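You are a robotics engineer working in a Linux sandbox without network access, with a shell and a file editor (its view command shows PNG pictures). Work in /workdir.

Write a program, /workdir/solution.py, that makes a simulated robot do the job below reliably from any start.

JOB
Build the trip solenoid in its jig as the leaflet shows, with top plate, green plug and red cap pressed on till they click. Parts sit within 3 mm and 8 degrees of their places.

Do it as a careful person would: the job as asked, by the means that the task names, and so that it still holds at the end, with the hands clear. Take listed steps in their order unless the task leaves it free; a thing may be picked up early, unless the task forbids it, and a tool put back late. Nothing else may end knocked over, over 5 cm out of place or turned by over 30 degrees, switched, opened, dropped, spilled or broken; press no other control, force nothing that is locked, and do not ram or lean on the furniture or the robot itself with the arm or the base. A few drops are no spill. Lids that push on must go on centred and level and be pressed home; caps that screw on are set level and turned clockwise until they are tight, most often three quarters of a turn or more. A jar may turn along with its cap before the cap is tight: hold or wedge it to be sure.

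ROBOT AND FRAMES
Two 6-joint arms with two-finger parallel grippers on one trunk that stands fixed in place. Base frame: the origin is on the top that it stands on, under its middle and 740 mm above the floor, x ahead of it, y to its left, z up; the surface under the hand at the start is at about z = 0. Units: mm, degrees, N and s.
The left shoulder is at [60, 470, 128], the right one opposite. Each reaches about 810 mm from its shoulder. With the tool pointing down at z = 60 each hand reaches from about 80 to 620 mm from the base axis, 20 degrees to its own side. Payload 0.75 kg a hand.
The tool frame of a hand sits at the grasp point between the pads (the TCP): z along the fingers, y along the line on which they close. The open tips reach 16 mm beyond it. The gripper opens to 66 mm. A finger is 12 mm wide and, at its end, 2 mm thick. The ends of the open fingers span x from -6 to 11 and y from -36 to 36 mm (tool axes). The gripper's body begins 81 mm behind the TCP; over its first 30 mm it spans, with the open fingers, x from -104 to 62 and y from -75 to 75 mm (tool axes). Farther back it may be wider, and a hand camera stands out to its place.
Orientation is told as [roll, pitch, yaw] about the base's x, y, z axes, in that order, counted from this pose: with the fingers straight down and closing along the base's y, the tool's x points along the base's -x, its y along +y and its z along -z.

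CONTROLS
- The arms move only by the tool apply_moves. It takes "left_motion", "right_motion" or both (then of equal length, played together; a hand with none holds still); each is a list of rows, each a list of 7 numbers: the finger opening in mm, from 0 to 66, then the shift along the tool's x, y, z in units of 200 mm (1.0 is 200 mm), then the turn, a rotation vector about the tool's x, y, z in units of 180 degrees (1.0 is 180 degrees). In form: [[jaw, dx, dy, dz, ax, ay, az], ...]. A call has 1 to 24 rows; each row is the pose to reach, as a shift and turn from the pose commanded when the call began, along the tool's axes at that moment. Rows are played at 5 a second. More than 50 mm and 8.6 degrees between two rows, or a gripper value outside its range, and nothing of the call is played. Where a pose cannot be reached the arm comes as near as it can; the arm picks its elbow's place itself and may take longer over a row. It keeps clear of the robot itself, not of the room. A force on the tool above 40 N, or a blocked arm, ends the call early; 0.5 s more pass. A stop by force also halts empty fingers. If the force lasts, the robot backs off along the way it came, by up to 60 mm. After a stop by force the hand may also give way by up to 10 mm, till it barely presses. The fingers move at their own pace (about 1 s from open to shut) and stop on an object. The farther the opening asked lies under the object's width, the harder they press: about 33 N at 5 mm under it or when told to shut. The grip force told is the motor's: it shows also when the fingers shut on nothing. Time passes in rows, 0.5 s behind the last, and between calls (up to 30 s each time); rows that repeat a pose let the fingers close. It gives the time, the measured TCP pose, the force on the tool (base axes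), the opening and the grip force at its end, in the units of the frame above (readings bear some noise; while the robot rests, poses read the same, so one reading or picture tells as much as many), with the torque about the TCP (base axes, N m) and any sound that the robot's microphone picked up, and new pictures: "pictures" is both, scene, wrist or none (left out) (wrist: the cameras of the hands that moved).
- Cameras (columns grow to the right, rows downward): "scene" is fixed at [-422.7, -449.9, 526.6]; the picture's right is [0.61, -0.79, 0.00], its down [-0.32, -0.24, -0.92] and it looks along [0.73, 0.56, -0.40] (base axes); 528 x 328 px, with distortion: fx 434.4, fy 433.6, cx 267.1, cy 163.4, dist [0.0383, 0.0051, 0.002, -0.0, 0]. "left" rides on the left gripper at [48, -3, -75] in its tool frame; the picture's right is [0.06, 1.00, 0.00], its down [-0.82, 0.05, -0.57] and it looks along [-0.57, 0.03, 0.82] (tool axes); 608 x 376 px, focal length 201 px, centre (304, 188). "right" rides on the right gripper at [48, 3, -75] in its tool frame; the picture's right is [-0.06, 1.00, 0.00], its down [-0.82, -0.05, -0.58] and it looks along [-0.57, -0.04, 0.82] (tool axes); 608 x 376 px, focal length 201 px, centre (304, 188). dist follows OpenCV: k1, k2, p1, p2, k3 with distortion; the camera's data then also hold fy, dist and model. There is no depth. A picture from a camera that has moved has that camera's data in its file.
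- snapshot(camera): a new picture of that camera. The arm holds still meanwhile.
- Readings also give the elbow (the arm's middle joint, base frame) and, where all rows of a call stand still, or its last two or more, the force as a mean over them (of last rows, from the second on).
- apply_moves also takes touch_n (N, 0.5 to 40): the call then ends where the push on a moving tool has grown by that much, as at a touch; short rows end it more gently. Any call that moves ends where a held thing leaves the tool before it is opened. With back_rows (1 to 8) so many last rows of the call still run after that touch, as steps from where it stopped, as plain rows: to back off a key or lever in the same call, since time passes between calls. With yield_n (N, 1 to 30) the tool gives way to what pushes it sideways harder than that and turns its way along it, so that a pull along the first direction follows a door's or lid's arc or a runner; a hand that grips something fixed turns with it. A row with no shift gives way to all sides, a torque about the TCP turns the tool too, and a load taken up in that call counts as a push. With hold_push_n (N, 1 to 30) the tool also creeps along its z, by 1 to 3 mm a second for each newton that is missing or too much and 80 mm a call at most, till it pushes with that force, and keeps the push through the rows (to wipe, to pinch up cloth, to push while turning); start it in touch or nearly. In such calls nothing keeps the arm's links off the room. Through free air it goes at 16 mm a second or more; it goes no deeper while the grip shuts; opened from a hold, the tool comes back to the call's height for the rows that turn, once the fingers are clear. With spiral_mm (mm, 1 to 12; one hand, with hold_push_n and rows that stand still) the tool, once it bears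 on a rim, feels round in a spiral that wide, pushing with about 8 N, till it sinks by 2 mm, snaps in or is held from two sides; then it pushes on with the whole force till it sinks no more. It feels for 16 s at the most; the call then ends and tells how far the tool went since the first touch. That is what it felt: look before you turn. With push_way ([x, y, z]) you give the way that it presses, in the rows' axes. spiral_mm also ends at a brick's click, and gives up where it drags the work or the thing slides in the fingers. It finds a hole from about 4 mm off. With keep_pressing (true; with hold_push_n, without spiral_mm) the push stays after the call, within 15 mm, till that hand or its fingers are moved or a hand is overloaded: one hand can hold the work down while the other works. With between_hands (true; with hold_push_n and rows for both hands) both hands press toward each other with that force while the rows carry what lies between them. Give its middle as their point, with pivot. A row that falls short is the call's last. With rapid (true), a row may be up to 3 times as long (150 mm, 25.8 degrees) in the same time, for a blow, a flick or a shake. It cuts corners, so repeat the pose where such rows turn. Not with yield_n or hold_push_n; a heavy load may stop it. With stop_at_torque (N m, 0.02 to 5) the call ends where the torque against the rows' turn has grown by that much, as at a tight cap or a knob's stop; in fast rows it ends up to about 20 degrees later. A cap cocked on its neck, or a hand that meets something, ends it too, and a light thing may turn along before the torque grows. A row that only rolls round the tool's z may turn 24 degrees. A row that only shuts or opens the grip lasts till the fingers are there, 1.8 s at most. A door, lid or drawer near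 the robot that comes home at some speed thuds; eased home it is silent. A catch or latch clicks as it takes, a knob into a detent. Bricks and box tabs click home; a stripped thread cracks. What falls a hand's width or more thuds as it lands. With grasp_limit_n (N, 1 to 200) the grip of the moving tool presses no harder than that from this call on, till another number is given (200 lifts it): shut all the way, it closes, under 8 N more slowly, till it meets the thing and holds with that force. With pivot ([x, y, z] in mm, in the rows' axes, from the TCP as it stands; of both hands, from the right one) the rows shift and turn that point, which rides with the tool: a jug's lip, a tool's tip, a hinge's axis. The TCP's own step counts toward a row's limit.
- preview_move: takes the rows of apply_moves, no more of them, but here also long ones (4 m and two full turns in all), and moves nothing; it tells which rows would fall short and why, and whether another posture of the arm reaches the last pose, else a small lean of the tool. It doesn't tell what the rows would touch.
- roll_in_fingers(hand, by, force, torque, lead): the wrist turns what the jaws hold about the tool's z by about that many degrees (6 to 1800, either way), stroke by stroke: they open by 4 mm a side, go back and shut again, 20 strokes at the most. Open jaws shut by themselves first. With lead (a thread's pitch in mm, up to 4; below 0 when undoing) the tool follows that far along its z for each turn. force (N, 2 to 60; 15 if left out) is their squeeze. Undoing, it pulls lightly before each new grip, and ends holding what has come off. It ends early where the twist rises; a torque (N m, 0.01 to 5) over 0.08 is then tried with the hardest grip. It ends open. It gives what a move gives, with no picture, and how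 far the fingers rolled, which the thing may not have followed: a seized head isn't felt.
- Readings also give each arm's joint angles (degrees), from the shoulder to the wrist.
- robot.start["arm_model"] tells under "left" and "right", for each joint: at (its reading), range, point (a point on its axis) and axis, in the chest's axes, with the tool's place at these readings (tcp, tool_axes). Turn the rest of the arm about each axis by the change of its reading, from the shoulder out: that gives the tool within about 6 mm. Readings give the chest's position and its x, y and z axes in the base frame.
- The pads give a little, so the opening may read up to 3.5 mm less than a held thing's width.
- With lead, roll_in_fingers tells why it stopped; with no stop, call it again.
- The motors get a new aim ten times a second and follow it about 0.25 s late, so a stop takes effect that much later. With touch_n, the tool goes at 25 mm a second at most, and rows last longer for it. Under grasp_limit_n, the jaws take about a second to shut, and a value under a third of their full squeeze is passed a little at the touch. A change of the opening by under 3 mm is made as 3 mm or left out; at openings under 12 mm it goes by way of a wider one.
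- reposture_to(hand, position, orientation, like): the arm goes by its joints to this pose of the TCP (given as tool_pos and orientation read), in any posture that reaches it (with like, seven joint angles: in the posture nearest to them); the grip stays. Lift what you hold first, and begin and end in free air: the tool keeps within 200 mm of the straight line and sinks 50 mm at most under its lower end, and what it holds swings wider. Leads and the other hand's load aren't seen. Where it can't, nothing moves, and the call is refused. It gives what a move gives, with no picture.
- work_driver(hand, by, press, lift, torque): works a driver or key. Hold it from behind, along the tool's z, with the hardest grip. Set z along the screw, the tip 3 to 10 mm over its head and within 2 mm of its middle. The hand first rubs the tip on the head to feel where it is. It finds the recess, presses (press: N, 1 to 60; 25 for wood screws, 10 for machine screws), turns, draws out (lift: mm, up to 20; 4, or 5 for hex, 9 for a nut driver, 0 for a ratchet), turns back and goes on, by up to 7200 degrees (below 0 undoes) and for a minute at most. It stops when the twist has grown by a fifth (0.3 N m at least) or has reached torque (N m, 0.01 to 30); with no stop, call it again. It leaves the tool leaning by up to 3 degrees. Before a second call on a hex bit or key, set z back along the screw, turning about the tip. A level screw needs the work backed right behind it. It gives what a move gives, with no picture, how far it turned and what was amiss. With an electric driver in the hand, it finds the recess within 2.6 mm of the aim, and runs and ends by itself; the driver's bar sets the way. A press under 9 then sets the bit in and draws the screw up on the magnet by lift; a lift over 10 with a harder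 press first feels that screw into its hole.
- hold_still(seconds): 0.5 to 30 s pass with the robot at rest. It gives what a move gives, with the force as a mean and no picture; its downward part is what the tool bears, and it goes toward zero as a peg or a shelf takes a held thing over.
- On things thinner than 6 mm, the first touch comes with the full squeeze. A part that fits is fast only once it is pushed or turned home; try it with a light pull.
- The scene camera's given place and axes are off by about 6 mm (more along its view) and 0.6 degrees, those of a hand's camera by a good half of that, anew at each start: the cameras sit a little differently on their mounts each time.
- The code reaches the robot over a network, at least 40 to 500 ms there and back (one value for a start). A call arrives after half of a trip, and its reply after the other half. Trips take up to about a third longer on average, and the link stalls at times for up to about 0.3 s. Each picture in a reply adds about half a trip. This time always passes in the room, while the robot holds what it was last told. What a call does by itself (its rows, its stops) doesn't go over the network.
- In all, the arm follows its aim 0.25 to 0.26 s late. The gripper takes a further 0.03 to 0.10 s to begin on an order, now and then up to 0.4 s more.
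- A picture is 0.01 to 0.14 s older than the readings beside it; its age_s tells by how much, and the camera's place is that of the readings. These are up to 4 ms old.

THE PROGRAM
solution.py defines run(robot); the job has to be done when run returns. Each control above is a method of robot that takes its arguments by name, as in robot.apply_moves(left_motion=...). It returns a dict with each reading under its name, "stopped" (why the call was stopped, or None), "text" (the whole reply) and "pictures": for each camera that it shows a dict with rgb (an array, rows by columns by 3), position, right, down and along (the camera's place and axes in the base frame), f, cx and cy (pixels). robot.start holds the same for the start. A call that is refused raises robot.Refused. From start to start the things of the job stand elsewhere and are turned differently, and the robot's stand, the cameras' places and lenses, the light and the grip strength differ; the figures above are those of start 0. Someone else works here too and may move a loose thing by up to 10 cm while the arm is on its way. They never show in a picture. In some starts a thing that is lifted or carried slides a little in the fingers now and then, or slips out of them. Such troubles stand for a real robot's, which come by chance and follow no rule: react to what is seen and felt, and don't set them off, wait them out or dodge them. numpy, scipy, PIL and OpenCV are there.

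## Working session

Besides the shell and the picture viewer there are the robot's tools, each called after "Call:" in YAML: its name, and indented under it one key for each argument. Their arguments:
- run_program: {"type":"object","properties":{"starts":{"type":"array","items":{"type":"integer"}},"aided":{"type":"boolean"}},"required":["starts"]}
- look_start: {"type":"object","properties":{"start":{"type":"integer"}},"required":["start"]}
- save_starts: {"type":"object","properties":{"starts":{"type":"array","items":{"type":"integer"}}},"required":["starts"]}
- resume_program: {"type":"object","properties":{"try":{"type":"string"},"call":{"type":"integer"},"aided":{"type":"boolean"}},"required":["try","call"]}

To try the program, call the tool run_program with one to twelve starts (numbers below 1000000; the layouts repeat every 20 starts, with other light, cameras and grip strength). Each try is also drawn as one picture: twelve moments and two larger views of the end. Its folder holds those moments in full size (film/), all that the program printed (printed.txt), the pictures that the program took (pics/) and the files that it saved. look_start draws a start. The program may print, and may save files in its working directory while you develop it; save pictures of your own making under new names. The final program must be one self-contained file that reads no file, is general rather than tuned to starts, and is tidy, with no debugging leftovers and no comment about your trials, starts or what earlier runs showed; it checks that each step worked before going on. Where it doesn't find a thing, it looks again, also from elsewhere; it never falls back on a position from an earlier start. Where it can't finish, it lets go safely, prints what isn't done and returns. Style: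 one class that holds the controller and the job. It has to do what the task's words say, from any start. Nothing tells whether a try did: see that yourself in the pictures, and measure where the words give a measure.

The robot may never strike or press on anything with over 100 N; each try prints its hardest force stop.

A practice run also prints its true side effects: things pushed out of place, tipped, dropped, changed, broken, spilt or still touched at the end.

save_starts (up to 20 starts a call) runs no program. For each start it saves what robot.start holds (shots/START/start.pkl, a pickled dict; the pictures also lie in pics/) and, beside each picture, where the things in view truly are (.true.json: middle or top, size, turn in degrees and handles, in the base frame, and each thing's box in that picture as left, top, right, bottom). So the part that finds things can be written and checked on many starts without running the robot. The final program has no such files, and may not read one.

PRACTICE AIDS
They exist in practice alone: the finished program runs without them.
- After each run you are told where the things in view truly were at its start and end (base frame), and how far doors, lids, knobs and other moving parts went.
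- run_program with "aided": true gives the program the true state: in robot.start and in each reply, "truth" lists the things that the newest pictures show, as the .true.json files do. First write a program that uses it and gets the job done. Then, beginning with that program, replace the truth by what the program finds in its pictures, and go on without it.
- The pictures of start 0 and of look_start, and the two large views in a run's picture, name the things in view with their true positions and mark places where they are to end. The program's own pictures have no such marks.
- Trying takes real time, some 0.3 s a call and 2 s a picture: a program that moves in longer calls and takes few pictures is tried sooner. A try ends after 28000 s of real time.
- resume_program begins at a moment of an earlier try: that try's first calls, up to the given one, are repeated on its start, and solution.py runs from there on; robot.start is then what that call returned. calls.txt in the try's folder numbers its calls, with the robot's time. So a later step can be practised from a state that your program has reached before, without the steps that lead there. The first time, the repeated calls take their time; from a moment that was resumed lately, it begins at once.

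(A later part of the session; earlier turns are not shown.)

View /workdir/pics/m.png

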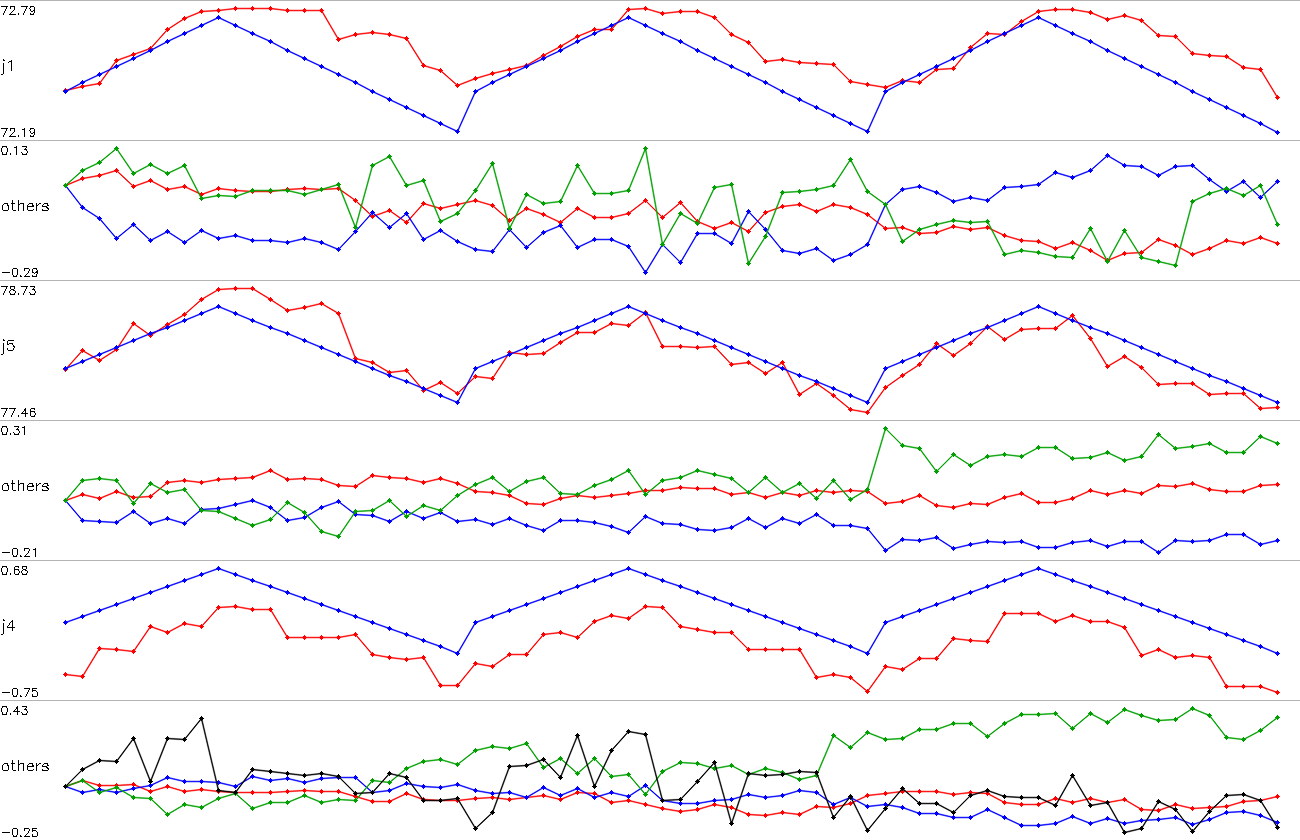

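```bash
cd /workdir; ls -la . dev runs; cat dev/base.py dev/kin.py
```

```text
.:
total 36
drwxr-xr-x  7 agent agent 4096 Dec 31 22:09 .
drwxr-xr-x 22 root  root  4096 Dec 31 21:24 ..
drwxr-xr-x  2 agent agent 4096 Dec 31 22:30 dev
drwxr-xr-x  2 agent agent 4096 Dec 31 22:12 pics
drwxr-xr-x 11 agent agent 4096 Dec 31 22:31 runs
drwxr-xr-x 22 agent agent 4096 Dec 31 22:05 shots
-rw-r--r--  1 agent agent 3540 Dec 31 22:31 solution.py
drwxr-xr-x  3 agent agent 4096 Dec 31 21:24 start0

dev:
total 6736
drwxr-xr-x 2 agent agent    4096 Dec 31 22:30 .
drwxr-xr-x 7 agent agent    4096 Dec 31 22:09 ..
-rw-r--r-- 1 agent agent     821 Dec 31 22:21 an2.py
-rw-r--r-- 1 agent agent    1381 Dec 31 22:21 an2b.py
-rw-r--r-- 1 agent agent    2468 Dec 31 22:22 an3.py
-rw-r--r-- 1 agent agent    1485 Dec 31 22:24 an4.py
-rw-r--r-- 1 agent agent     969 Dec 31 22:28 an5.py
-rw-r--r-- 1 agent agent     641 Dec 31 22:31 an6.py
-rw-r--r-- 1 agent agent    3719 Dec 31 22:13 ba0.py
-rw-r--r-- 1 agent agent    1652 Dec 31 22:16 base.py
-rw-r--r-- 1 agent agent 6175872 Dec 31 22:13 cams0.pkl
-rw-r--r-- 1 agent agent    1294 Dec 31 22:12 crops.py
-rw-r--r-- 1 agent agent    1697 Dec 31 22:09 e1.py
-rw-r--r-- 1 agent agent    1928 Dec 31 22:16 e2.py
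-rw-r--r-- 1 agent agent     890 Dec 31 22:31 e3.py
-rw-r--r-- 1 agent agent    6056 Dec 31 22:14 edge0.py
-rw-r--r-- 1 agent agent     945 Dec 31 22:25 fing0.pkl
-rw-r--r-- 1 agent agent    1059 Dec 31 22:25 fitfinger.py
-rw-r--r-- 1 agent agent    3346 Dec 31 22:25 fitfinger2.py
-rw-r--r-- 1 agent agent    1647 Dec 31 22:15 fitjig.py
-rw-r--r-- 1 agent agent    2889 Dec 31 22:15 fitparts.py
-rw-r--r-- 1 agent agent  624874 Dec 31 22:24 jigposes.pkl
-rw-r--r-- 1 agent agent     998 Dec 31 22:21 kin.py
-rw-r--r-- 1 agent agent     526 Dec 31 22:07 mont.py

runs:
total 44
drwxr-xr-x 11 agent agent 4096 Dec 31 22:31 .
drwxr-xr-x  7 agent agent 4096 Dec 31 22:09 ..
drwxr-xr-x  3 agent agent 4096 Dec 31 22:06 002_start1
drwxr-xr-x  4 agent agent 4096 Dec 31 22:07 003_start0
drwxr-xr-x  4 agent agent 4096 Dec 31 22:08 004_start0
drwxr-xr-x  4 agent agent 4096 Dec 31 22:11 005_start0
drwxr-xr-x  4 agent agent 4096 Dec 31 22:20 006_start15
drwxr-xr-x  4 agent agent 4096 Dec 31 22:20 006_start6
drwxr-xr-x  4 agent agent 4096 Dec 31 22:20 006_start8
drwxr-xr-x  4 agent agent 4096 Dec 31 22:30 007_start0
drwxr-xr-x  4 agent agent 4096 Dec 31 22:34 008_start0
import numpy as np, pickle, json
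from scipy.spatial.transform import Rotation as Rot
R0=np.diag([-1.,1,-1])
def rpy2R(o): return Rot.from_euler('xyz',o,degrees=True).as_matrix()@R0
def R2rpy(R): return Rot.from_matrix(R@R0).as_euler('xyz',degrees=True)
class Bot:
    def __init__(s,robot):
        s.r=robot; s.last=robot.start; s.jaw={'left':66.,'right':66.}; s.log=[dict(robot.start)]
        s.cmd={h:s.pose(h) for h in s.jaw}
    def pose(s,h): return np.array(s.last[h+'_tool_pos'],float), rpy2R(s.last[h+'_orientation'])
    def rec(s,res):
        if 'left_tool_pos' in res: s.last=res
        s.log.append({**res,'cmd':dict(s.cmd)}); return res
    def move(s,h,p,R,jaw=None,step=45.,dstep=8.,settle=1,**kw):
        if jaw is not None: s.jaw[h]=jaw
        while True:
            p0,Rc=s.cmd[h]
            d=Rc.T@(np.array(p)-p0); w=Rot.from_matrix(Rc.T@R).as_rotvec(degrees=True)
            n=int(max(1,np.ceil(np.linalg.norm(d)/step),np.ceil(np.linalg.norm(w)/dstep)))
            m=min(n,24-settle)
            rows=[[s.jaw[h],*(d*(i+1)/n/200),*(w*(i+1)/n/180)] for i in range(m)]
            rows+=[rows[-1]]*settle
            s.cmd[h]=(p0+Rc@d*m/n,Rc@Rot.from_rotvec(w*m/n,degrees=True).as_matrix())
            res=s.rec(s.r.apply_moves(**{h+'_motion':[list(map(float,r)) for r in rows]},**(kw if m==n else {})))
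            if m==n or res['stopped']: return res
    def snap(s,c): return s.rec(s.r.snapshot(camera=c))
    def hold(s,t): return s.rec(s.r.hold_still(seconds=t))
    def tag(s,*a): s.log[-1]['tag']=a
    def save(s): pickle.dump(s.log,open('log.pkl','wb'))
def truth(res): return {t['name']:t for t in res['truth']}
import numpy as np
from scipy.spatial.transform import Rotation as Rot
J6=[0,1,3,4,5,6]
class Kin:
    def __init__(s,m,chest=(0,0,128)):
        s.at=np.array(m['at'])[J6]; s.pt=np.array(m['point'])[J6]+chest; s.ax=np.array(m['axis'])[J6]; s.ax/=np.linalg.norm(s.ax,axis=1)[:,None]
        s.tcp=np.array(m['tcp'])+chest; s.R=Rot.from_matrix(np.array(m['tool_axes']).T).as_matrix()
    def fk(s,q):
        R=np.eye(3);t=np.zeros(3);A=[];P=[]
        for i in range(6):
            A.append(R@s.ax[i]);P.append(R@s.pt[i]+t)
            Q=Rot.from_rotvec(s.ax[i]*(q[i]-s.at[i]),degrees=True).as_matrix(); t=t+R@(s.pt[i]-Q@s.pt[i]); R=R@Q
        return R@s.tcp+t,R@s.R,np.array(A),np.array(P)
    def jac(s,q):
        p,R,A,P=s.fk(q); return np.vstack([np.cross(A,p-P).T*np.pi/180,A.T])
    def ik(s,p,R,q):
        q=np.array(q,float)
        for i in range(8):
            a,B,_,_=s.fk(q); q=q+np.linalg.solve(s.jac(q),np.r_[p-a,Rot.from_matrix(R@B.T).as_rotvec(degrees=True)])
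        return q
```

```bash
cd /workdir; cat dev/edge0.py dev/fitjig.py dev/an3.py; cat dev/e3.py
```

```text
"""offline multi-view model fitting"""
import numpy as np, cv2
from scipy.spatial.transform import Rotation as Rot
from scipy.optimize import least_squares
def box(x0,x1,y0,y1,z0,z1,edges=True): return ('box',np.array([min(x0,x1),min(y0,y1),z0],float),np.array([max(x0,x1),max(y0,y1),z1],float),edges)
def cyl(r,z0,z1,x=0,y=0,edges='tbs'): return ('cyl',r,z0,z1,x,y,edges)
def ring(r,z,x=0,y=0): return ('ring',r,z,x,y)
def line(p,q): return ('line',np.array(p,float),np.array(q,float))
def sample(model,cam,counts=None,step=1.5):
    P=[];T=[];cn=[];ids=[]
    def n_(L):
        n=counts[len(cn)] if counts else max(1,int(L/step)); cn.append(n); return n
    def ln(p,q,i):
        L=np.linalg.norm(q-p); n=n_(max(L-1.5,0)); t=(np.arange(n)+1)/(n+1)
        P.append(p+t[:,None]*(q-p)); T.append(np.tile((q-p)/max(L,1e-9),(n,1))); ids.append(np.full(n,i))
    def rg(r,z,x,y,i):
        n=n_(max(2*np.pi*r,18)); a=np.arange(n)*2*np.pi/n
        P.append(np.c_[x+r*np.cos(a),y+r*np.sin(a),0*a+z]); T.append(np.c_[-np.sin(a),np.cos(a),0*a]); ids.append(np.full(n,i))
    for i,m in enumerate(model):
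        if m[0]=='box' and m[3]:
            c=np.array([m[1],m[2]])
            for ax in range(3):
                for a in(0,1):
                    for b in(0,1):
                        p=np.zeros(3);p[(ax+1)%3]=c[a,(ax+1)%3];p[(ax+2)%3]=c[b,(ax+2)%3];q=p.copy();p[ax]=c[0,ax];q[ax]=c[1,ax]; ln(p,q,i)
        elif m[0]=='cyl':
            _,r,z0,z1,x,y,e=m
            if 't' in e: rg(r,z1,x,y,i)
            if 'b' in e: rg(r,z0,x,y,i)
            if 's' in e:
                d=cam[:2]-[x,y]; a=np.arctan2(d[1],d[0]); w=np.arccos(min(1,r/np.linalg.norm(d)))
                for s in(a+w,a-w): ln(np.array([x+r*np.cos(s),y+r*np.sin(s),z0]),np.array([x+r*np.cos(s),y+r*np.sin(s),z1]),i)
        elif m[0]=='ring': rg(*m[1:],i)
        elif m[0]=='line': ln(m[1],m[2],i)
    return np.vstack(P),np.vstack(T),cn,np.concatenate(ids)
def visible(model,cam,P,eps=.25):
    d=P-cam; d[np.abs(d)<1e-9]=1e-9; vis=np.ones(len(P),bool)
    for m in model:
        if m[0]=='box':
            a=(m[1]+eps-cam)/d;b=(m[2]-eps-cam)/d; t0=np.minimum(a,b).max(1);t1=np.maximum(a,b).min(1)
        elif m[0]=='cyl':
            _,r,z0,z1,x,y,e=m; o=cam[:2]-[x,y]; A=(d[:,:2]**2).sum(1);B=d[:,:2]@o;D=B*B-A*(o@o-(r-eps)**2); s=np.sqrt(np.maximum(D,0))
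            a=(z0+min(eps,(z1-z0)/3)-cam[2])/d[:,2];b=(z1-min(eps,(z1-z0)/3)-cam[2])/d[:,2]
            t0=np.maximum((-B-s)/A,np.minimum(a,b));t1=np.minimum((-B+s)/A,np.maximum(a,b))
        else: continue
        vis&=~((t0<t1)&(t0<1)&(t1>0))
    return vis
F=201.1
def prj(R,t,P):
    Q=P@R.T+t; return Q[:,:2]/Q[:,2:]*F+[CX,CY]
CX,CY=303.5,187.5
def prep(rgb): return cv2.GaussianBlur(np.sqrt(rgb.astype('f4')/255),(0,0),.6)
def measure(img,uv,nrm,reach):
    s=np.arange(-reach-1,reach+1.01,.5); tan=nrm[:,::-1]*[1,-1]; prof=0
    for k in(-1,0,1):
        q=(uv[:,None]+s[None,:,None]*nrm[:,None]+k*tan[:,None]).astype('f4')
        prof=prof+cv2.remap(img,q[...,0],q[...,1],cv2.INTER_CUBIC,borderMode=cv2.BORDER_REPLICATE)/3
    g=np.linalg.norm(prof[:,2:]-prof[:,:-2],axis=2); s=s[1:-1]
    pk=(g[:,1:-1]>g[:,:-2])&(g[:,1:-1]>=g[:,2:])
    sc=pk*np.sqrt(g[:,1:-1])*np.exp(-.5*(s[1:-1]/(.6*reach))**2); k=sc.argmax(1)+1; i=np.arange(len(k))
    a,b,c=g[i,k-1],g[i,k],g[i,k+1]
    return s[k]+.25*(a-c)/np.minimum(a-2*b+c,-1e-6), b*(sc.max(1)>0)
def cam2Rt(p,Ro=np.eye(3),O=np.zeros(3)):
    C=np.array([p['right'],p['down'],p['along']]); C=Rot.from_matrix(C).as_matrix(); return C@Ro, C@(O-p['position'])
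def upd(R,t,x): return Rot.from_rotvec(x[:3],degrees=True).as_matrix()@R,t+x[3:]
def corr(model,img,R,t,reach,mask=None,thr=.02):
    cam=-R.T@t; P,T,cn,ids=sample(model,cam); v=visible(model,cam,P)
    uv=prj(R,t,P); d=prj(R,t,P+T*.1)-uv; L=np.linalg.norm(d,axis=1); n=(d/L[:,None])[:,::-1]*[1,-1]
    v&=(uv>3).all(1)&(uv<[604,372]).all(1)&(L>.03)
    if mask is not None: v[v]&=~mask[uv[v,1].astype(int),uv[v,0].astype(int)]
    off,g=measure(img,uv,n,reach); ok=v&(g>thr)
    return dict(cn=cn,ok=ok,vis=v,tgt=(uv+off[:,None]*n),n=n,w=np.sqrt(np.minimum(g/.08,1)),uv=uv,ids=ids)
def fitall(mk,P,free,imgs,poses,reaches,masks=None,rotprior=.02):
    P=dict(P)
    for reach,fp in reaches:
        keys=free if fp else []
        cs=[corr(mk(P),im,R,t,reach,masks[i] if masks else None) for i,(im,(R,t)) in enumerate(zip(imgs,poses))]
        def r1(Q,i,x):
            R,t=upd(*poses[i],x);c=cs[i]; X=sample(mk(Q),-R.T@t,c['cn'])[0]
            return (((prj(R,t,X)-c['tgt'])*c['n']).sum(1)*c['w'])[c['ok']]
        nk=len(keys); x=np.zeros(nk+6*len(poses)); J=[];r0=[]
        for i in range(len(poses)):
            r=r1(P,i,np.zeros(6)); j=np.zeros((len(r),len(x)))
            for a,k in enumerate(keys): j[:,a]=(r1({**P,k:P[k]+.01},i,np.zeros(6))-r)/.01
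            for a in range(6): j[:,nk+6*i+a]=(r1(P,i,np.eye(6)[a]*.01)-r)/.01
            J.append(j);r0.append(r)
        J=np.vstack(J);r0=np.concatenate(r0)
        pr=np.r_[np.full(nk,1.),np.tile([rotprior]*3+[.01]*3,len(poses))]
        for it in range(8):
            r=r0+J@x; w=1/(1+(r/(.25*reach))**2); x=np.linalg.solve(J.T@(J*w[:,None])+np.diag(pr),-J.T@(w*r0))
        for a,k in enumerate(keys): P[k]+=x[a]
        poses=[upd(*poses[i],x[nk+6*i:][:6]) for i in range(len(poses))]
    print('med res',np.median(np.abs(r)).round(3),len(r),{k:round(float(v),2) for k,v in P.items()})
    return P,poses
def overlay(model,rgb,R,t,half,sc,mask=None,centre=None):
    from PIL import Image
    c=corr(model,prep(rgb),R,t,1.5,mask); u,v=(c['uv'][c['vis']].mean(0) if centre is None else np.array(centre)).astype(int)
    M=np.array([[-sc,0,(u+half)*sc],[0,-sc,(v+half)*sc]],float)
    im=cv2.warpAffine((255*(rgb/255.)**.7).astype('uint8'),M,(int(2*half*sc),)*2,flags=cv2.INTER_CUBIC)
    for p,q,ok in zip(c['uv'][c['vis']],c['tgt'][c['vis']],c['ok'][c['vis']]):
        a=M@[*p,1]; cv2.circle(im,(int(a[0]*16),int(a[1]*16)),14,(0,255,0) if ok and np.linalg.norm(p-q)<.6 else (255,0,0),-1,cv2.LINE_AA,4)
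    return Image.fromarray(im)
import sys; sys.path.insert(0,'dev')
from crops import *; from edge0 import *
log=load('005_start0'); cams=pickle.load(open('dev/cams0.pkl','rb'))
P=dict(xn=-53.,xf=37.,cy=57.5,pz0=0.,bn=-38.7,bf=22.,by=48.,wr=6.,wz1=9.,hx=-33.,hy=20.,hr=2.4,fz=17.,wx=21.,wz=65.5,wi=22.,tx=7.,rr=13.5,yn=-42.,
 kn=-51.5,kn1=-26.,kn2=-43.,ky0=28.,ky1=36.5,ky2=13.5,kz=20.,kf=35.,kf1=9.5,kf2=26.5,l0=22.,l1=25.5,lz=23.,ly=22.,wo=27.,pz=8.,tz=73.)
def mk(P):
    g=type('g',(),P); m=[box(g.xn,g.xf,-g.cy,g.cy,g.pz0,g.pz),box(g.yn,g.wx,-g.wo,g.wo,g.pz,g.fz,False),box(g.l0,g.l1,-g.ly,g.ly,g.fz,g.lz),ring(g.rr,g.fz),line((g.yn,-27,g.fz),(g.yn,27,g.fz)),line((g.yn,-27,g.pz),(g.yn,27,g.pz))]
    for s in(1,-1):
        m+=[box(-g.wx,g.wx,s*g.wi,s*g.wo,g.fz,g.wz),box(-g.tx,g.tx,s*g.wi,s*g.wo,g.wz-3,g.tz),ring(g.hr,g.fz,g.hx,s*g.hy),line((g.yn,s*g.wo,g.fz),(-g.wx,s*g.wo,g.fz)),line((g.yn,s*g.wo,g.pz),(g.wx,s*g.wo,g.pz)),
         box(g.kn,g.kn1,s*g.ky0,s*g.ky1,g.pz,g.kz),box(g.kn,g.kn2,s*g.ky2,s*g.ky0,g.pz,g.kz),box(g.kf,g.kf1,s*g.ky0,s*g.ky1,g.pz,g.kz),box(g.kf,g.kf2,s*g.ky2,s*g.ky0,g.pz,g.kz)]
        for x in(g.bn,g.bf): m+=[ring(g.wr,g.wz1,x,s*g.by),cyl(4.8,9,13,x,s*g.by,'')]
    return m
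if __name__=='__main__':
    ks=list(cams); rgbs=[log[k]['pictures']['left']['rgb'] for k in ks]; imgs=[prep(r) for r in rgbs]
    poses=[cam2Rt(cams[k],O=np.array([350,50,0.])) for k in ks]
    poses=[(R,t*.98) for R,t in poses]
    free=[k for k in P if k not in('pz','wo')]
    P,poses=fitall(mk,P,free,imgs,poses,[(4,0),(3,0),(3,1),(2.5,1),(2,1),(2,1),(1.5,1),(1.5,1),(1.5,1)])
    #sheet([overlay(mk(P),rgbs[i],*poses[i],95,4) for i in(0,2,4,7)],2,'pics/m.png')
import sys; sys.path.insert(0,'dev')
from crops import *; from base import *; from kin import *; from edge0 import *
import fitjig, io, contextlib
P={'xn': -53.08, 'xf': 36.27, 'cy': 56.8, 'pz0': -0.5, 'bn': -39.16, 'bf': 20.7, 'by': 47.98, 'wr': 5.72, 'wz1': 8.96, 'hx': -32.99, 'hy': 20.04, 'hr': 2.24, 'fz': 16.04, 'wx': 21.07, 'wz': 64.39, 'wi': 21.78, 'tx': 7.01, 'rr': 13.33, 'yn': -41.91, 'kn': -51.47, 'kn1': -27.13, 'kn2': -43.37, 'ky0': 28.52, 'ky1': 36.4, 'ky2': 13.27, 'kz': 19.69, 'kf': 34.31, 'kf1': 9.38, 'kf2': 26.59, 'l0': 21.65, 'l1': 25.35, 'lz': 23.08, 'ly': 21.77, 'wo': 27.0, 'pz': 8.0, 'tz': 71.98}
M=fitjig.mk(P)
def locate(p,O,dR=np.eye(3)):
    R,t=cam2Rt(p,O=O); R=R@dR; img=prep(p['rgb'])
    gx=cv2.Sobel(img,cv2.CV_32F,1,0);gy=cv2.Sobel(img,cv2.CV_32F,0,1); best=(0,)
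    for yw in(-4,0,4):
      Ry=R@Rot.from_euler('z',yw,degrees=True).as_matrix()
      for sc in np.arange(.88,1.15,.03):
        c=corr(M,img,Ry,t*sc,1); uv=np.round(c['uv'][c['vis']][::4]).astype(int); n=c['n'][c['vis']][::4]
        for du in range(-32,33,2):
            dv=np.arange(-32,33,2)[:,None]; a=np.clip(uv[:,0]+du,0,607)+0*dv;b=np.clip(uv[:,1]+dv,0,375)
            s=np.minimum(np.linalg.norm(gx[b,a]*n[:,:1]+gy[b,a]*n[:,1:],axis=2),.3).mean(1)
            if s.max()>best[0]: best=(s.max(),sc,du,2*s.argmax()-32,Ry)
    t=t*best[1]; t=t+np.array([best[2],best[3],0])*t[2]/F; R=best[4]
    for reach in(6,5,4,3,3,2,2,1.5,1.5):
        c=corr(M,img,R,t,reach); X=sample(M,-R.T@t)[0][c['ok']]; tg,n,w=(c[k][c['ok']] for k in('tgt','n','w'))
        f=lambda x:((prj(*upd(R,t,x),X)-tg)*n).sum(1)*w
        r0=f(np.zeros(6)); J=np.array([(f(e*.01)-r0)/.01 for e in np.eye(6)]).T; x=np.zeros(6)
        for it in range(5):
            r=r0+J@x; W=1/(1+(r/(.25*reach))**2); x=np.linalg.solve(J.T@(J*W[:,None])+.01*np.eye(6),-J.T@(W*r0))
        R,t=upd(R,t,x)
    return R,t,(np.abs(r)<.5).sum()/c['vis'].sum()
if __name__=='__main__':
  out={}
  for run in('006_start8','006_start15','006_start6'):
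    log=load(run); O=np.array(truth(log[0])['solenoid yoke']['centre'])*[1,1,0]+[8,0,0]
    for k,r in enumerate(log):
        if r.get('tag',[0,0])[1]=='jig':
            h=r['tag'][0]; p=r['pictures'][h]; R,t,q=locate(p,O)
            out.setdefault((run,h),[]).append(dict(R=R,pos=O-R.T@t,q=q,r={a:b for a,b in r.items() if a!='pictures'},p={a:b for a,b in p.items() if a!='rgb'},am=log[0]['arm_model'][h]))
  pickle.dump(out,open('dev/jigposes.pkl','wb'))
def run(robot):
    b=Bot(robot); h='left'; K=Kin(robot.start['arm_model'][h])
    b.move('right',[250,-330,230],rpy2R([0,0,0]))
    b.move(h,[200,30,120],rpy2R([0,0,-90]),jaw=0,settle=3)
    q=K.ik(*b.cmd[h],np.array(b.last[h+'_joint angles'])[J6]); q[1]-=.8
    def goq(qs,tag):
        p0,Rc=b.cmd[h]; rows=[]
        for q in qs:
            p,R,_,_=K.fk(q); rows.append([0.,*map(float,Rc.T@(p-p0)/200),*map(float,Rot.from_matrix(Rc.T@R).as_rotvec()/np.pi)])
        b.cmd[h]=(p,R); b.rec(robot.apply_moves(left_motion=rows)); b.tag(h,tag); b.log[-1]['qc']=q.copy()
    e=np.eye(6)
    for name,f in(('roll',lambda q:[q+1.5*e[5],q-1.5*e[5],q]),('sh',lambda q:[q-.5*e[1],q+.3*e[1],q]),('roll3',lambda q:[q+4*e[5],q])):
      for j,st,n in((0,.04,10),(4,.07,10),(3,.07,10)):
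        for d in[1]*n+[-1]*(n+4):
            q[j]+=d*st; goq(f(q),name+'j%d'%j)
        q[j]+=4*st
    b.save()
```

View /workdir/start0/pics/000_scene.png

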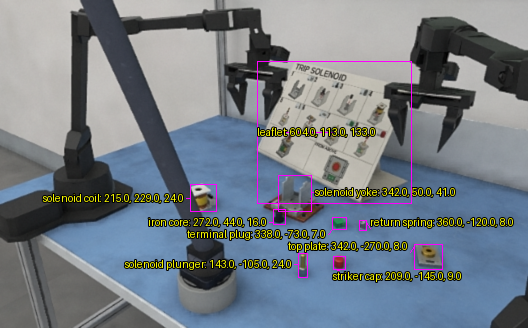

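```bash
cd /workdir; cat dev/crops.py dev/mont.py dev/fitparts.py dev/fitfinger2.py dev/an4.py; ls pics runs/005_start0 runs/005_start0/pics | head -100
```

```text
import pickle,sys,numpy as np
from PIL import Image, ImageDraw
def load(run):
    return pickle.load(open(f'/workdir/runs/{run}/log.pkl','rb'))
def proj(p,X):
    d=np.asarray(X,float)-p['position']; z=d@p['along']
    return np.stack([p['cx']+p['f']*(d@p['right'])/z,p['cy']+p['f']*(d@p['down'])/z],-1)
def sheet(ims,cols,out):
    W=max(i.width for i in ims);H=max(i.height for i in ims)
    M=Image.new('RGB',(W*cols,H*((len(ims)+cols-1)//cols)))
    for i,im in enumerate(ims): M.paste(im,((i%cols)*W,(i//cols)*H))
    M.save(out)
if __name__=='__main__':
    log=load(sys.argv[1]); half=int(sys.argv[2]); sc=float(sys.argv[3]); cols=int(sys.argv[4]); names=sys.argv[5:]
    ims=[]
    for k,r in enumerate(log):
        if 'tag' in r and any(n in r['tag'][1] for n in names):
            p=r['pictures'][r['tag'][0]]
            t=[t for t in r['truth'] if t['name']==r['tag'][1]][0]
            u,v=proj(p,t['centre'])
            im=Image.fromarray(p['rgb']).crop((int(u-half),int(v-half),int(u+half),int(v+half))).rotate(180).resize((int(2*half*sc),)*2,Image.LANCZOS)
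            im=Image.fromarray((255*(np.asarray(im)/255.)**0.75).astype('uint8'))
            ImageDraw.Draw(im).text((2,2),str(k),fill=(255,255,0))
            ims.append(im)
    sheet(ims,cols,'/workdir/pics/m.png')
import sys
from PIL import Image
out=sys.argv[1]; cols=int(sys.argv[2]); sc=float(sys.argv[3]); fs=sys.argv[4:]
ims=[Image.open(f).convert('RGB') for f in fs]
ims=[(im.rotate(180) if 'scene' not in f and 'film' not in f else im) for im,f in zip(ims,fs)]
ims=[im.resize((int(im.width*sc),int(im.height*sc)),Image.LANCZOS) for im in ims]
W=max(i.width for i in ims);H=max(i.height for i in ims)
M=Image.new('RGB',(W*cols,H*((len(ims)+cols-1)//cols)))
for i,im in enumerate(ims): M.paste(im,((i%cols)*W,(i//cols)*H))
M.save(out)
import sys; sys.path.insert(0,'dev')
from crops import *; from edge0 import *
log=load('005_start0')
def G(P): return type('g',(),P)
def core(P): g=G(P); return [cyl(13,0,g.f),cyl(g.r,g.f,g.h,edges='ts'),cyl(g.p,g.h,g.t,edges='ts')]
def spring(P): g=G(P); return [cyl(7,0,g.h),ring(g.r,g.h)]
def cap(P): g=G(P); return [cyl(10,0,g.h),cyl(g.r,g.h,g.t,edges='t')]
def plunger(P): g=G(P); return [cyl(8,g.b,g.h),cyl(g.r,g.h,g.t,edges='ts')]
def plug(P): g=G(P); return [box(-11,11,-g.l,g.l,0,g.h)]
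def plate(P):
    g=G(P); m=[box(-33,33,-g.w,g.w,0,g.h),cyl(g.r,g.h,g.t),ring(g.b,g.t)]
    for s in(1,-1):
        c=[(s*g.s0,-g.sw,g.h),(s*g.s1,-g.sw,g.h),(s*g.s1,g.sw,g.h),(s*g.s0,g.sw,g.h)]
        m+=[line(c[i],c[i-1]) for i in range(4)]
    return m
def coil(P):
    g=G(P); return [box(-21,21,-g.l,g.l,0,g.f),box(-21,21,-g.l,g.l,g.t0,g.t),ring(g.b,g.t),cyl(g.r,g.f,g.t0,edges='s'),ring(g.r,g.y0),ring(g.r,g.y1),
      box(-g.hw,g.hw,-g.h1,-g.h0,g.hb,g.hz),box(-g.tw,g.tw,-g.t1,-g.t2,g.hz,g.tz)]
M={'iron core':(core,dict(f=4,r=8,h=25,p=4,t=31),0,40),'return spring':(spring,dict(h=15.5,r=5),0,30),'striker cap':(cap,dict(h=16,r=8,t=18),0,30),'solenoid plunger':(plunger,dict(b=0,h=20,r=5,t=47.5),0,45),
'terminal plug':(plug,dict(l=11,h=13),0,36),'top plate':(plate,dict(w=21,h=8,r=12,t=16,b=5.5,s0=21.5,s1=27.5,sw=7.5),0,80),
'solenoid coil':(coil,dict(l=21,f=3,t0=45,t=48,b=8.7,r=18,y0=14,y1=34,hw=12,h1=39,h0=21,hb=0,hz=18,tw=8,t1=34,t2=28,tz=25),9,70)}
ims=[]
for name,(mk,P,off,half) in M.items():
    if len(sys.argv)>1 and not any(a in name for a in sys.argv[1:]): continue
    rgbs=[];poses=[]
    for k,r in enumerate(log):
        if r.get('tag',(0,0))[1]!=name: continue
        p=r['pictures'][r['tag'][0]]; t=[t for t in r['truth'] if t['name']==name][0]
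        Ro=Rot.from_euler('z',t['yaw'],degrees=True).as_matrix(); O=np.array([*t['centre'][:2],0])+Ro@[0,off,0]
        R,tt=cam2Rt(p,Ro,O); img=prep(p['rgb'])
        gx=cv2.Sobel(img,cv2.CV_32F,1,0);gy=cv2.Sobel(img,cv2.CV_32F,0,1); best=(0,)
        for sc in np.arange(.86,1.2,.02):
            c=corr(mk(P),img,R,tt*sc,1); uv=np.round(c['uv'][c['vis']]).astype(int); n=c['n'][c['vis']]
            for du in range(-32,33,1):
                dv=np.arange(-32,33)[:,None]; a=np.clip(uv[:,0]+du,0,607)+0*dv;b=np.clip(uv[:,1]+dv,0,375)
                s=np.minimum(np.linalg.norm(gx[b,a]*n[:,:1]+gy[b,a]*n[:,1:],axis=2),.4).mean(1)
                if s.max()>best[0]: best=(s.max(),sc,du,s.argmax()-32)
        tt=tt*best[1]; tt=tt+np.array([best[2],best[3],0])*tt[2]/F
        rgbs.append(p['rgb']);poses.append((R,tt))
    print(name,end=' ')
    P,poses=fitall(mk,P,list(P),[prep(r) for r in rgbs],poses,[(3,0),(3,0),(3,1),(2.5,1),(2,1),(2,1),(1.5,1),(1.5,1),(1.5,1)],rotprior=.3)
    ims+=[overlay(mk(P),rgbs[i],*poses[i],half,150/half) for i in(0,-2,-1 if name!='solenoid coil' else 5)]
sheet(ims,6,'pics/m.png')
import sys; sys.path.insert(0,'dev')
from crops import *; from base import *; from edge0 import *
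np.set_printoptions(precision=2,suppress=True,linewidth=200)
def mount(r,h):
    p=r['pictures'][h]; R=rpy2R(r[h+'_orientation']); return cam2Rt(p,R,np.array(r[h+'_tool_pos']))
V=np.array([[3.2,0,20.8],[-6,0,20.8],[-29.5,6.2,-45],[3.2,1.8,20.8],[13,24,-28],[5.6,5.7,-38.8],[13.3,6.8,-47],[11,7.1,-51.2],[-2,6.8,-51.2]],float)
LN=[(0,1,5),(1,2,25),(3,4,25),(5,6,6),(7,8,6)]
def pts(V,w):
    P=[];T=[]
    for k,(a,b,n) in enumerate(LN):
        if k>2 and w<45: continue
        s=(np.arange(n)+1)/(n+1); p=V[a]+s[:,None]*(V[b]-V[a])+[0,w/2,0]; t=np.tile(V[b]-V[a],(n,1))
        P+=[p,p*[1,-1,1]];T+=[t,t*[1,-1,1]]
    return np.vstack(P),np.vstack(T)
def cor(V,w,img,R,t,reach):
    P,T=pts(V,w); uv=prj(R,t,P); d=prj(R,t,P+T*.001)-uv; n=(d/np.linalg.norm(d,axis=1)[:,None])[:,::-1]*[1,-1]
    off,g=measure(img,uv,n,reach); return uv+off[:,None]*n,n,np.minimum(g/.08,1)**2*(g>.04)
groups=[]
for run in('006_start8','006_start15','006_start6'):
    log=load(run)
    for h in('left','right'):
        rs=[r for r in log if r.get('tag',(0,0))[:2]==(h,'jaw') and r['tag'][2]>5]
        groups.append(dict(nom=mount(rs[0],h),v=[(r[h+'_width'],prep(r['pictures'][h]['rgb'])) for r in rs]))
for s in range(20):
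    r=pickle.load(open(f'shots/{s}/start.pkl','rb'))
    for h in('left','right'): groups.append(dict(nom=mount(r,h),v=[(r[h+'_width'],prep(r['pictures'][h]['rgb']))]))
def pose(g,x):
    R,t=g['nom']; c=-R.T@t+x[3:]; R=R@Rot.from_rotvec(x[:3],degrees=True).as_matrix(); return R,-R@c
def resid(V,g,x,cs): return np.concatenate([((prj(*pose(g,x),pts(V,w)[0])-c[0])*c[1]).sum(1)*c[2] for (w,_),c in zip(g['v'],cs)])
for g in groups:
    best=(-1,); w,img=g['v'][-1]; dark=cv2.GaussianBlur(img.mean(2),(0,0),1.5); gx=cv2.Sobel(dark,cv2.CV_32F,1,0);gy=cv2.Sobel(dark,cv2.CV_32F,0,1); G=np.hypot(gx,gy)*(dark<.62)
    P=pts(V,w)[0]
    for d in np.mgrid[-9:9.1:1.5,-7:7.1:1,-9:9.1:1.5].reshape(3,-1).T:
        uv=np.clip(prj(*pose(g,np.r_[0,0,0,d]),P).round().astype(int),0,[607,375]); s=np.minimum(G[uv[:,1],uv[:,0]],.3).mean()
        if s>best[0]: best=(s,d)
    g['x']=np.r_[0,0,0,best[1]]
for reach,fv in[(6,0),(6,1),(5,1),(4,1),(3,1),(3,1),(2,1),(2,1),(2,1),(1.5,1),(1.5,1)]:
    nv=V.size; N=nv+6*len(groups); Js=[];rs=[]
    for i,g in enumerate(groups):
        cs=[cor(V,w,img,*pose(g,g['x']),reach) for w,img in g['v']]; r=resid(V,g,g['x'],cs); J=np.zeros((len(r),N))
        if fv:
            for a in range(nv): J[:,a]=(resid(V+np.eye(nv)[a].reshape(V.shape)*.01,g,g['x'],cs)-r)/.01
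        for a in range(6): J[:,nv+6*i+a]=(resid(V,g,g['x']+np.eye(6)[a]*.01,cs)-r)/.01
        Js.append(J);rs.append(r)
    J=np.vstack(Js);r0=np.concatenate(rs); x0=np.r_[np.zeros(nv),np.concatenate([g['x'] for g in groups])]
    pr=np.r_[np.full(nv,.3),np.tile([1,1,1,.03,.03,.03],len(groups))]; x=np.zeros(N)
    for it in range(5):
        r=r0+J@x; W=1/(1+(r/(.25*reach))**2); x=np.linalg.solve(J.T@(J*W[:,None])+np.diag(pr),-J.T@(W*r0)-pr*x0)
    V=V+x[:nv].reshape(V.shape)
    for i,g in enumerate(groups): g['x']=g['x']+x[nv+6*i:][:6]
    print(reach,np.median(np.abs(r)).round(3))
X=np.array([g['x'] for g in groups]); print(V); print(X[:6]); print(X.mean(0),X.std(0),np.abs(X).max(0)); print(np.array([np.abs(r).mean() for r in rs]))
import sys; sys.path.insert(0,'dev')
from base import *; from kin import *; from edge0 import cam2Rt
from scipy.optimize import least_squares
np.set_printoptions(precision=2,suppress=True,linewidth=200)
D=pickle.load(open('dev/jigposes.pkl','rb'))
for (run,h),L in D.items():
    L=[l for l in L if l['q']>.5]; K=Kin(L[0]['am'])
    for l in L:
        p=np.array(l['r'][h+'_tool_pos']);R=rpy2R(l['r'][h+'_orientation']); l['qj']=K.ik(p,R,np.array(l['r'][h+'_joint angles'])[J6])
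        l['C']=cam2Rt(l['p'])[0].T; l['mR']=R.T@l['C']; l['mp']=R.T@(l['p']['position']-p)
    mR=Rot.from_matrix([l['mR'] for l in L]).mean().as_matrix(); mp=np.mean([l['mp'] for l in L],0)
    E=np.array([np.r_[Rot.from_matrix(l['R'].T@l['C'].T).as_rotvec(degrees=True),l['pos']-l['p']['position']] for l in L])
    print(run,h,len(L),'q',np.mean([l['q'] for l in L]).round(2),'raw err mean',E.mean(0),'sd',E.std(0))
    def res(x):
        o=[]
        for l in L:
            p,R,_,_=K.fk(l['qj']+x[:6]); C=R@Rot.from_rotvec(x[6:9],degrees=True).as_matrix()@mR; c=p+R@(mp+x[9:12])
            o.append(np.r_[Rot.from_matrix(l['R'].T@C.T).as_rotvec(degrees=True)*3,(l['pos']-c)])
        return np.r_[np.ravel(o),x[:6]/2,x[6:9]/.3,x[9:]/2]
    r=least_squares(res,np.zeros(12),loss='soft_l1'); e=r.fun[:-12].reshape(-1,6)/[3,3,3,1,1,1]
    print('   ',r.x,'resid sd',e.std(0))
    if len(sys.argv)>1 and run=='006_start15' and h=='left':
        for l,ee in zip(L,e): print(ee,l['qj'],round(l['q'],2))
pics:
m.png
m1.png
m2.png
scenes0.png
scenes1.png

runs/005_start0:
calls.txt
film
film.png
log.pkl
pics
printed.txt
solution.py

runs/005_start0/pics:
000_left.json
000_left.png
000_right.json
000_right.png
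000_scene.json
000_scene.png
005_left.json
005_left.png
008_left.json
008_left.png
011_left.json
011_left.png
013_left.json
013_left.png
018_left.json
018_left.png
021_left.json
021_left.png
023_left.json
023_left.png
026_left.json
026_left.png
028_left.json
028_left.png
033_left.json
033_left.png
035_left.json
035_left.png
038_left.json
038_left.png
041_left.json
041_left.png
043_left.json
043_left.png
048_left.json
048_left.png
051_left.json
051_left.png
053_left.json
053_left.png
056_left.json
056_left.png
058_left.json
058_left.png
063_left.json
063_left.png
066_left.json
066_left.png
071_left.json
071_left.png
073_left.json
073_left.png
081_right.json
081_right.png
083_right.json
083_right.png
086_right.json
086_right.png
088_right.json
088_right.png
093_right.json
093_right.png
096_right.json
096_right.png
098_right.json
098_right.png
103_right.json
103_right.png
106_right.json
106_right.png
108_right.json
108_right.png
110_right.json
110_right.png
113_right.json
113_right.png
118_right.json
118_right.png
120_right.json
120_right.png
122_right.json
122_right.png
125_right.json
```

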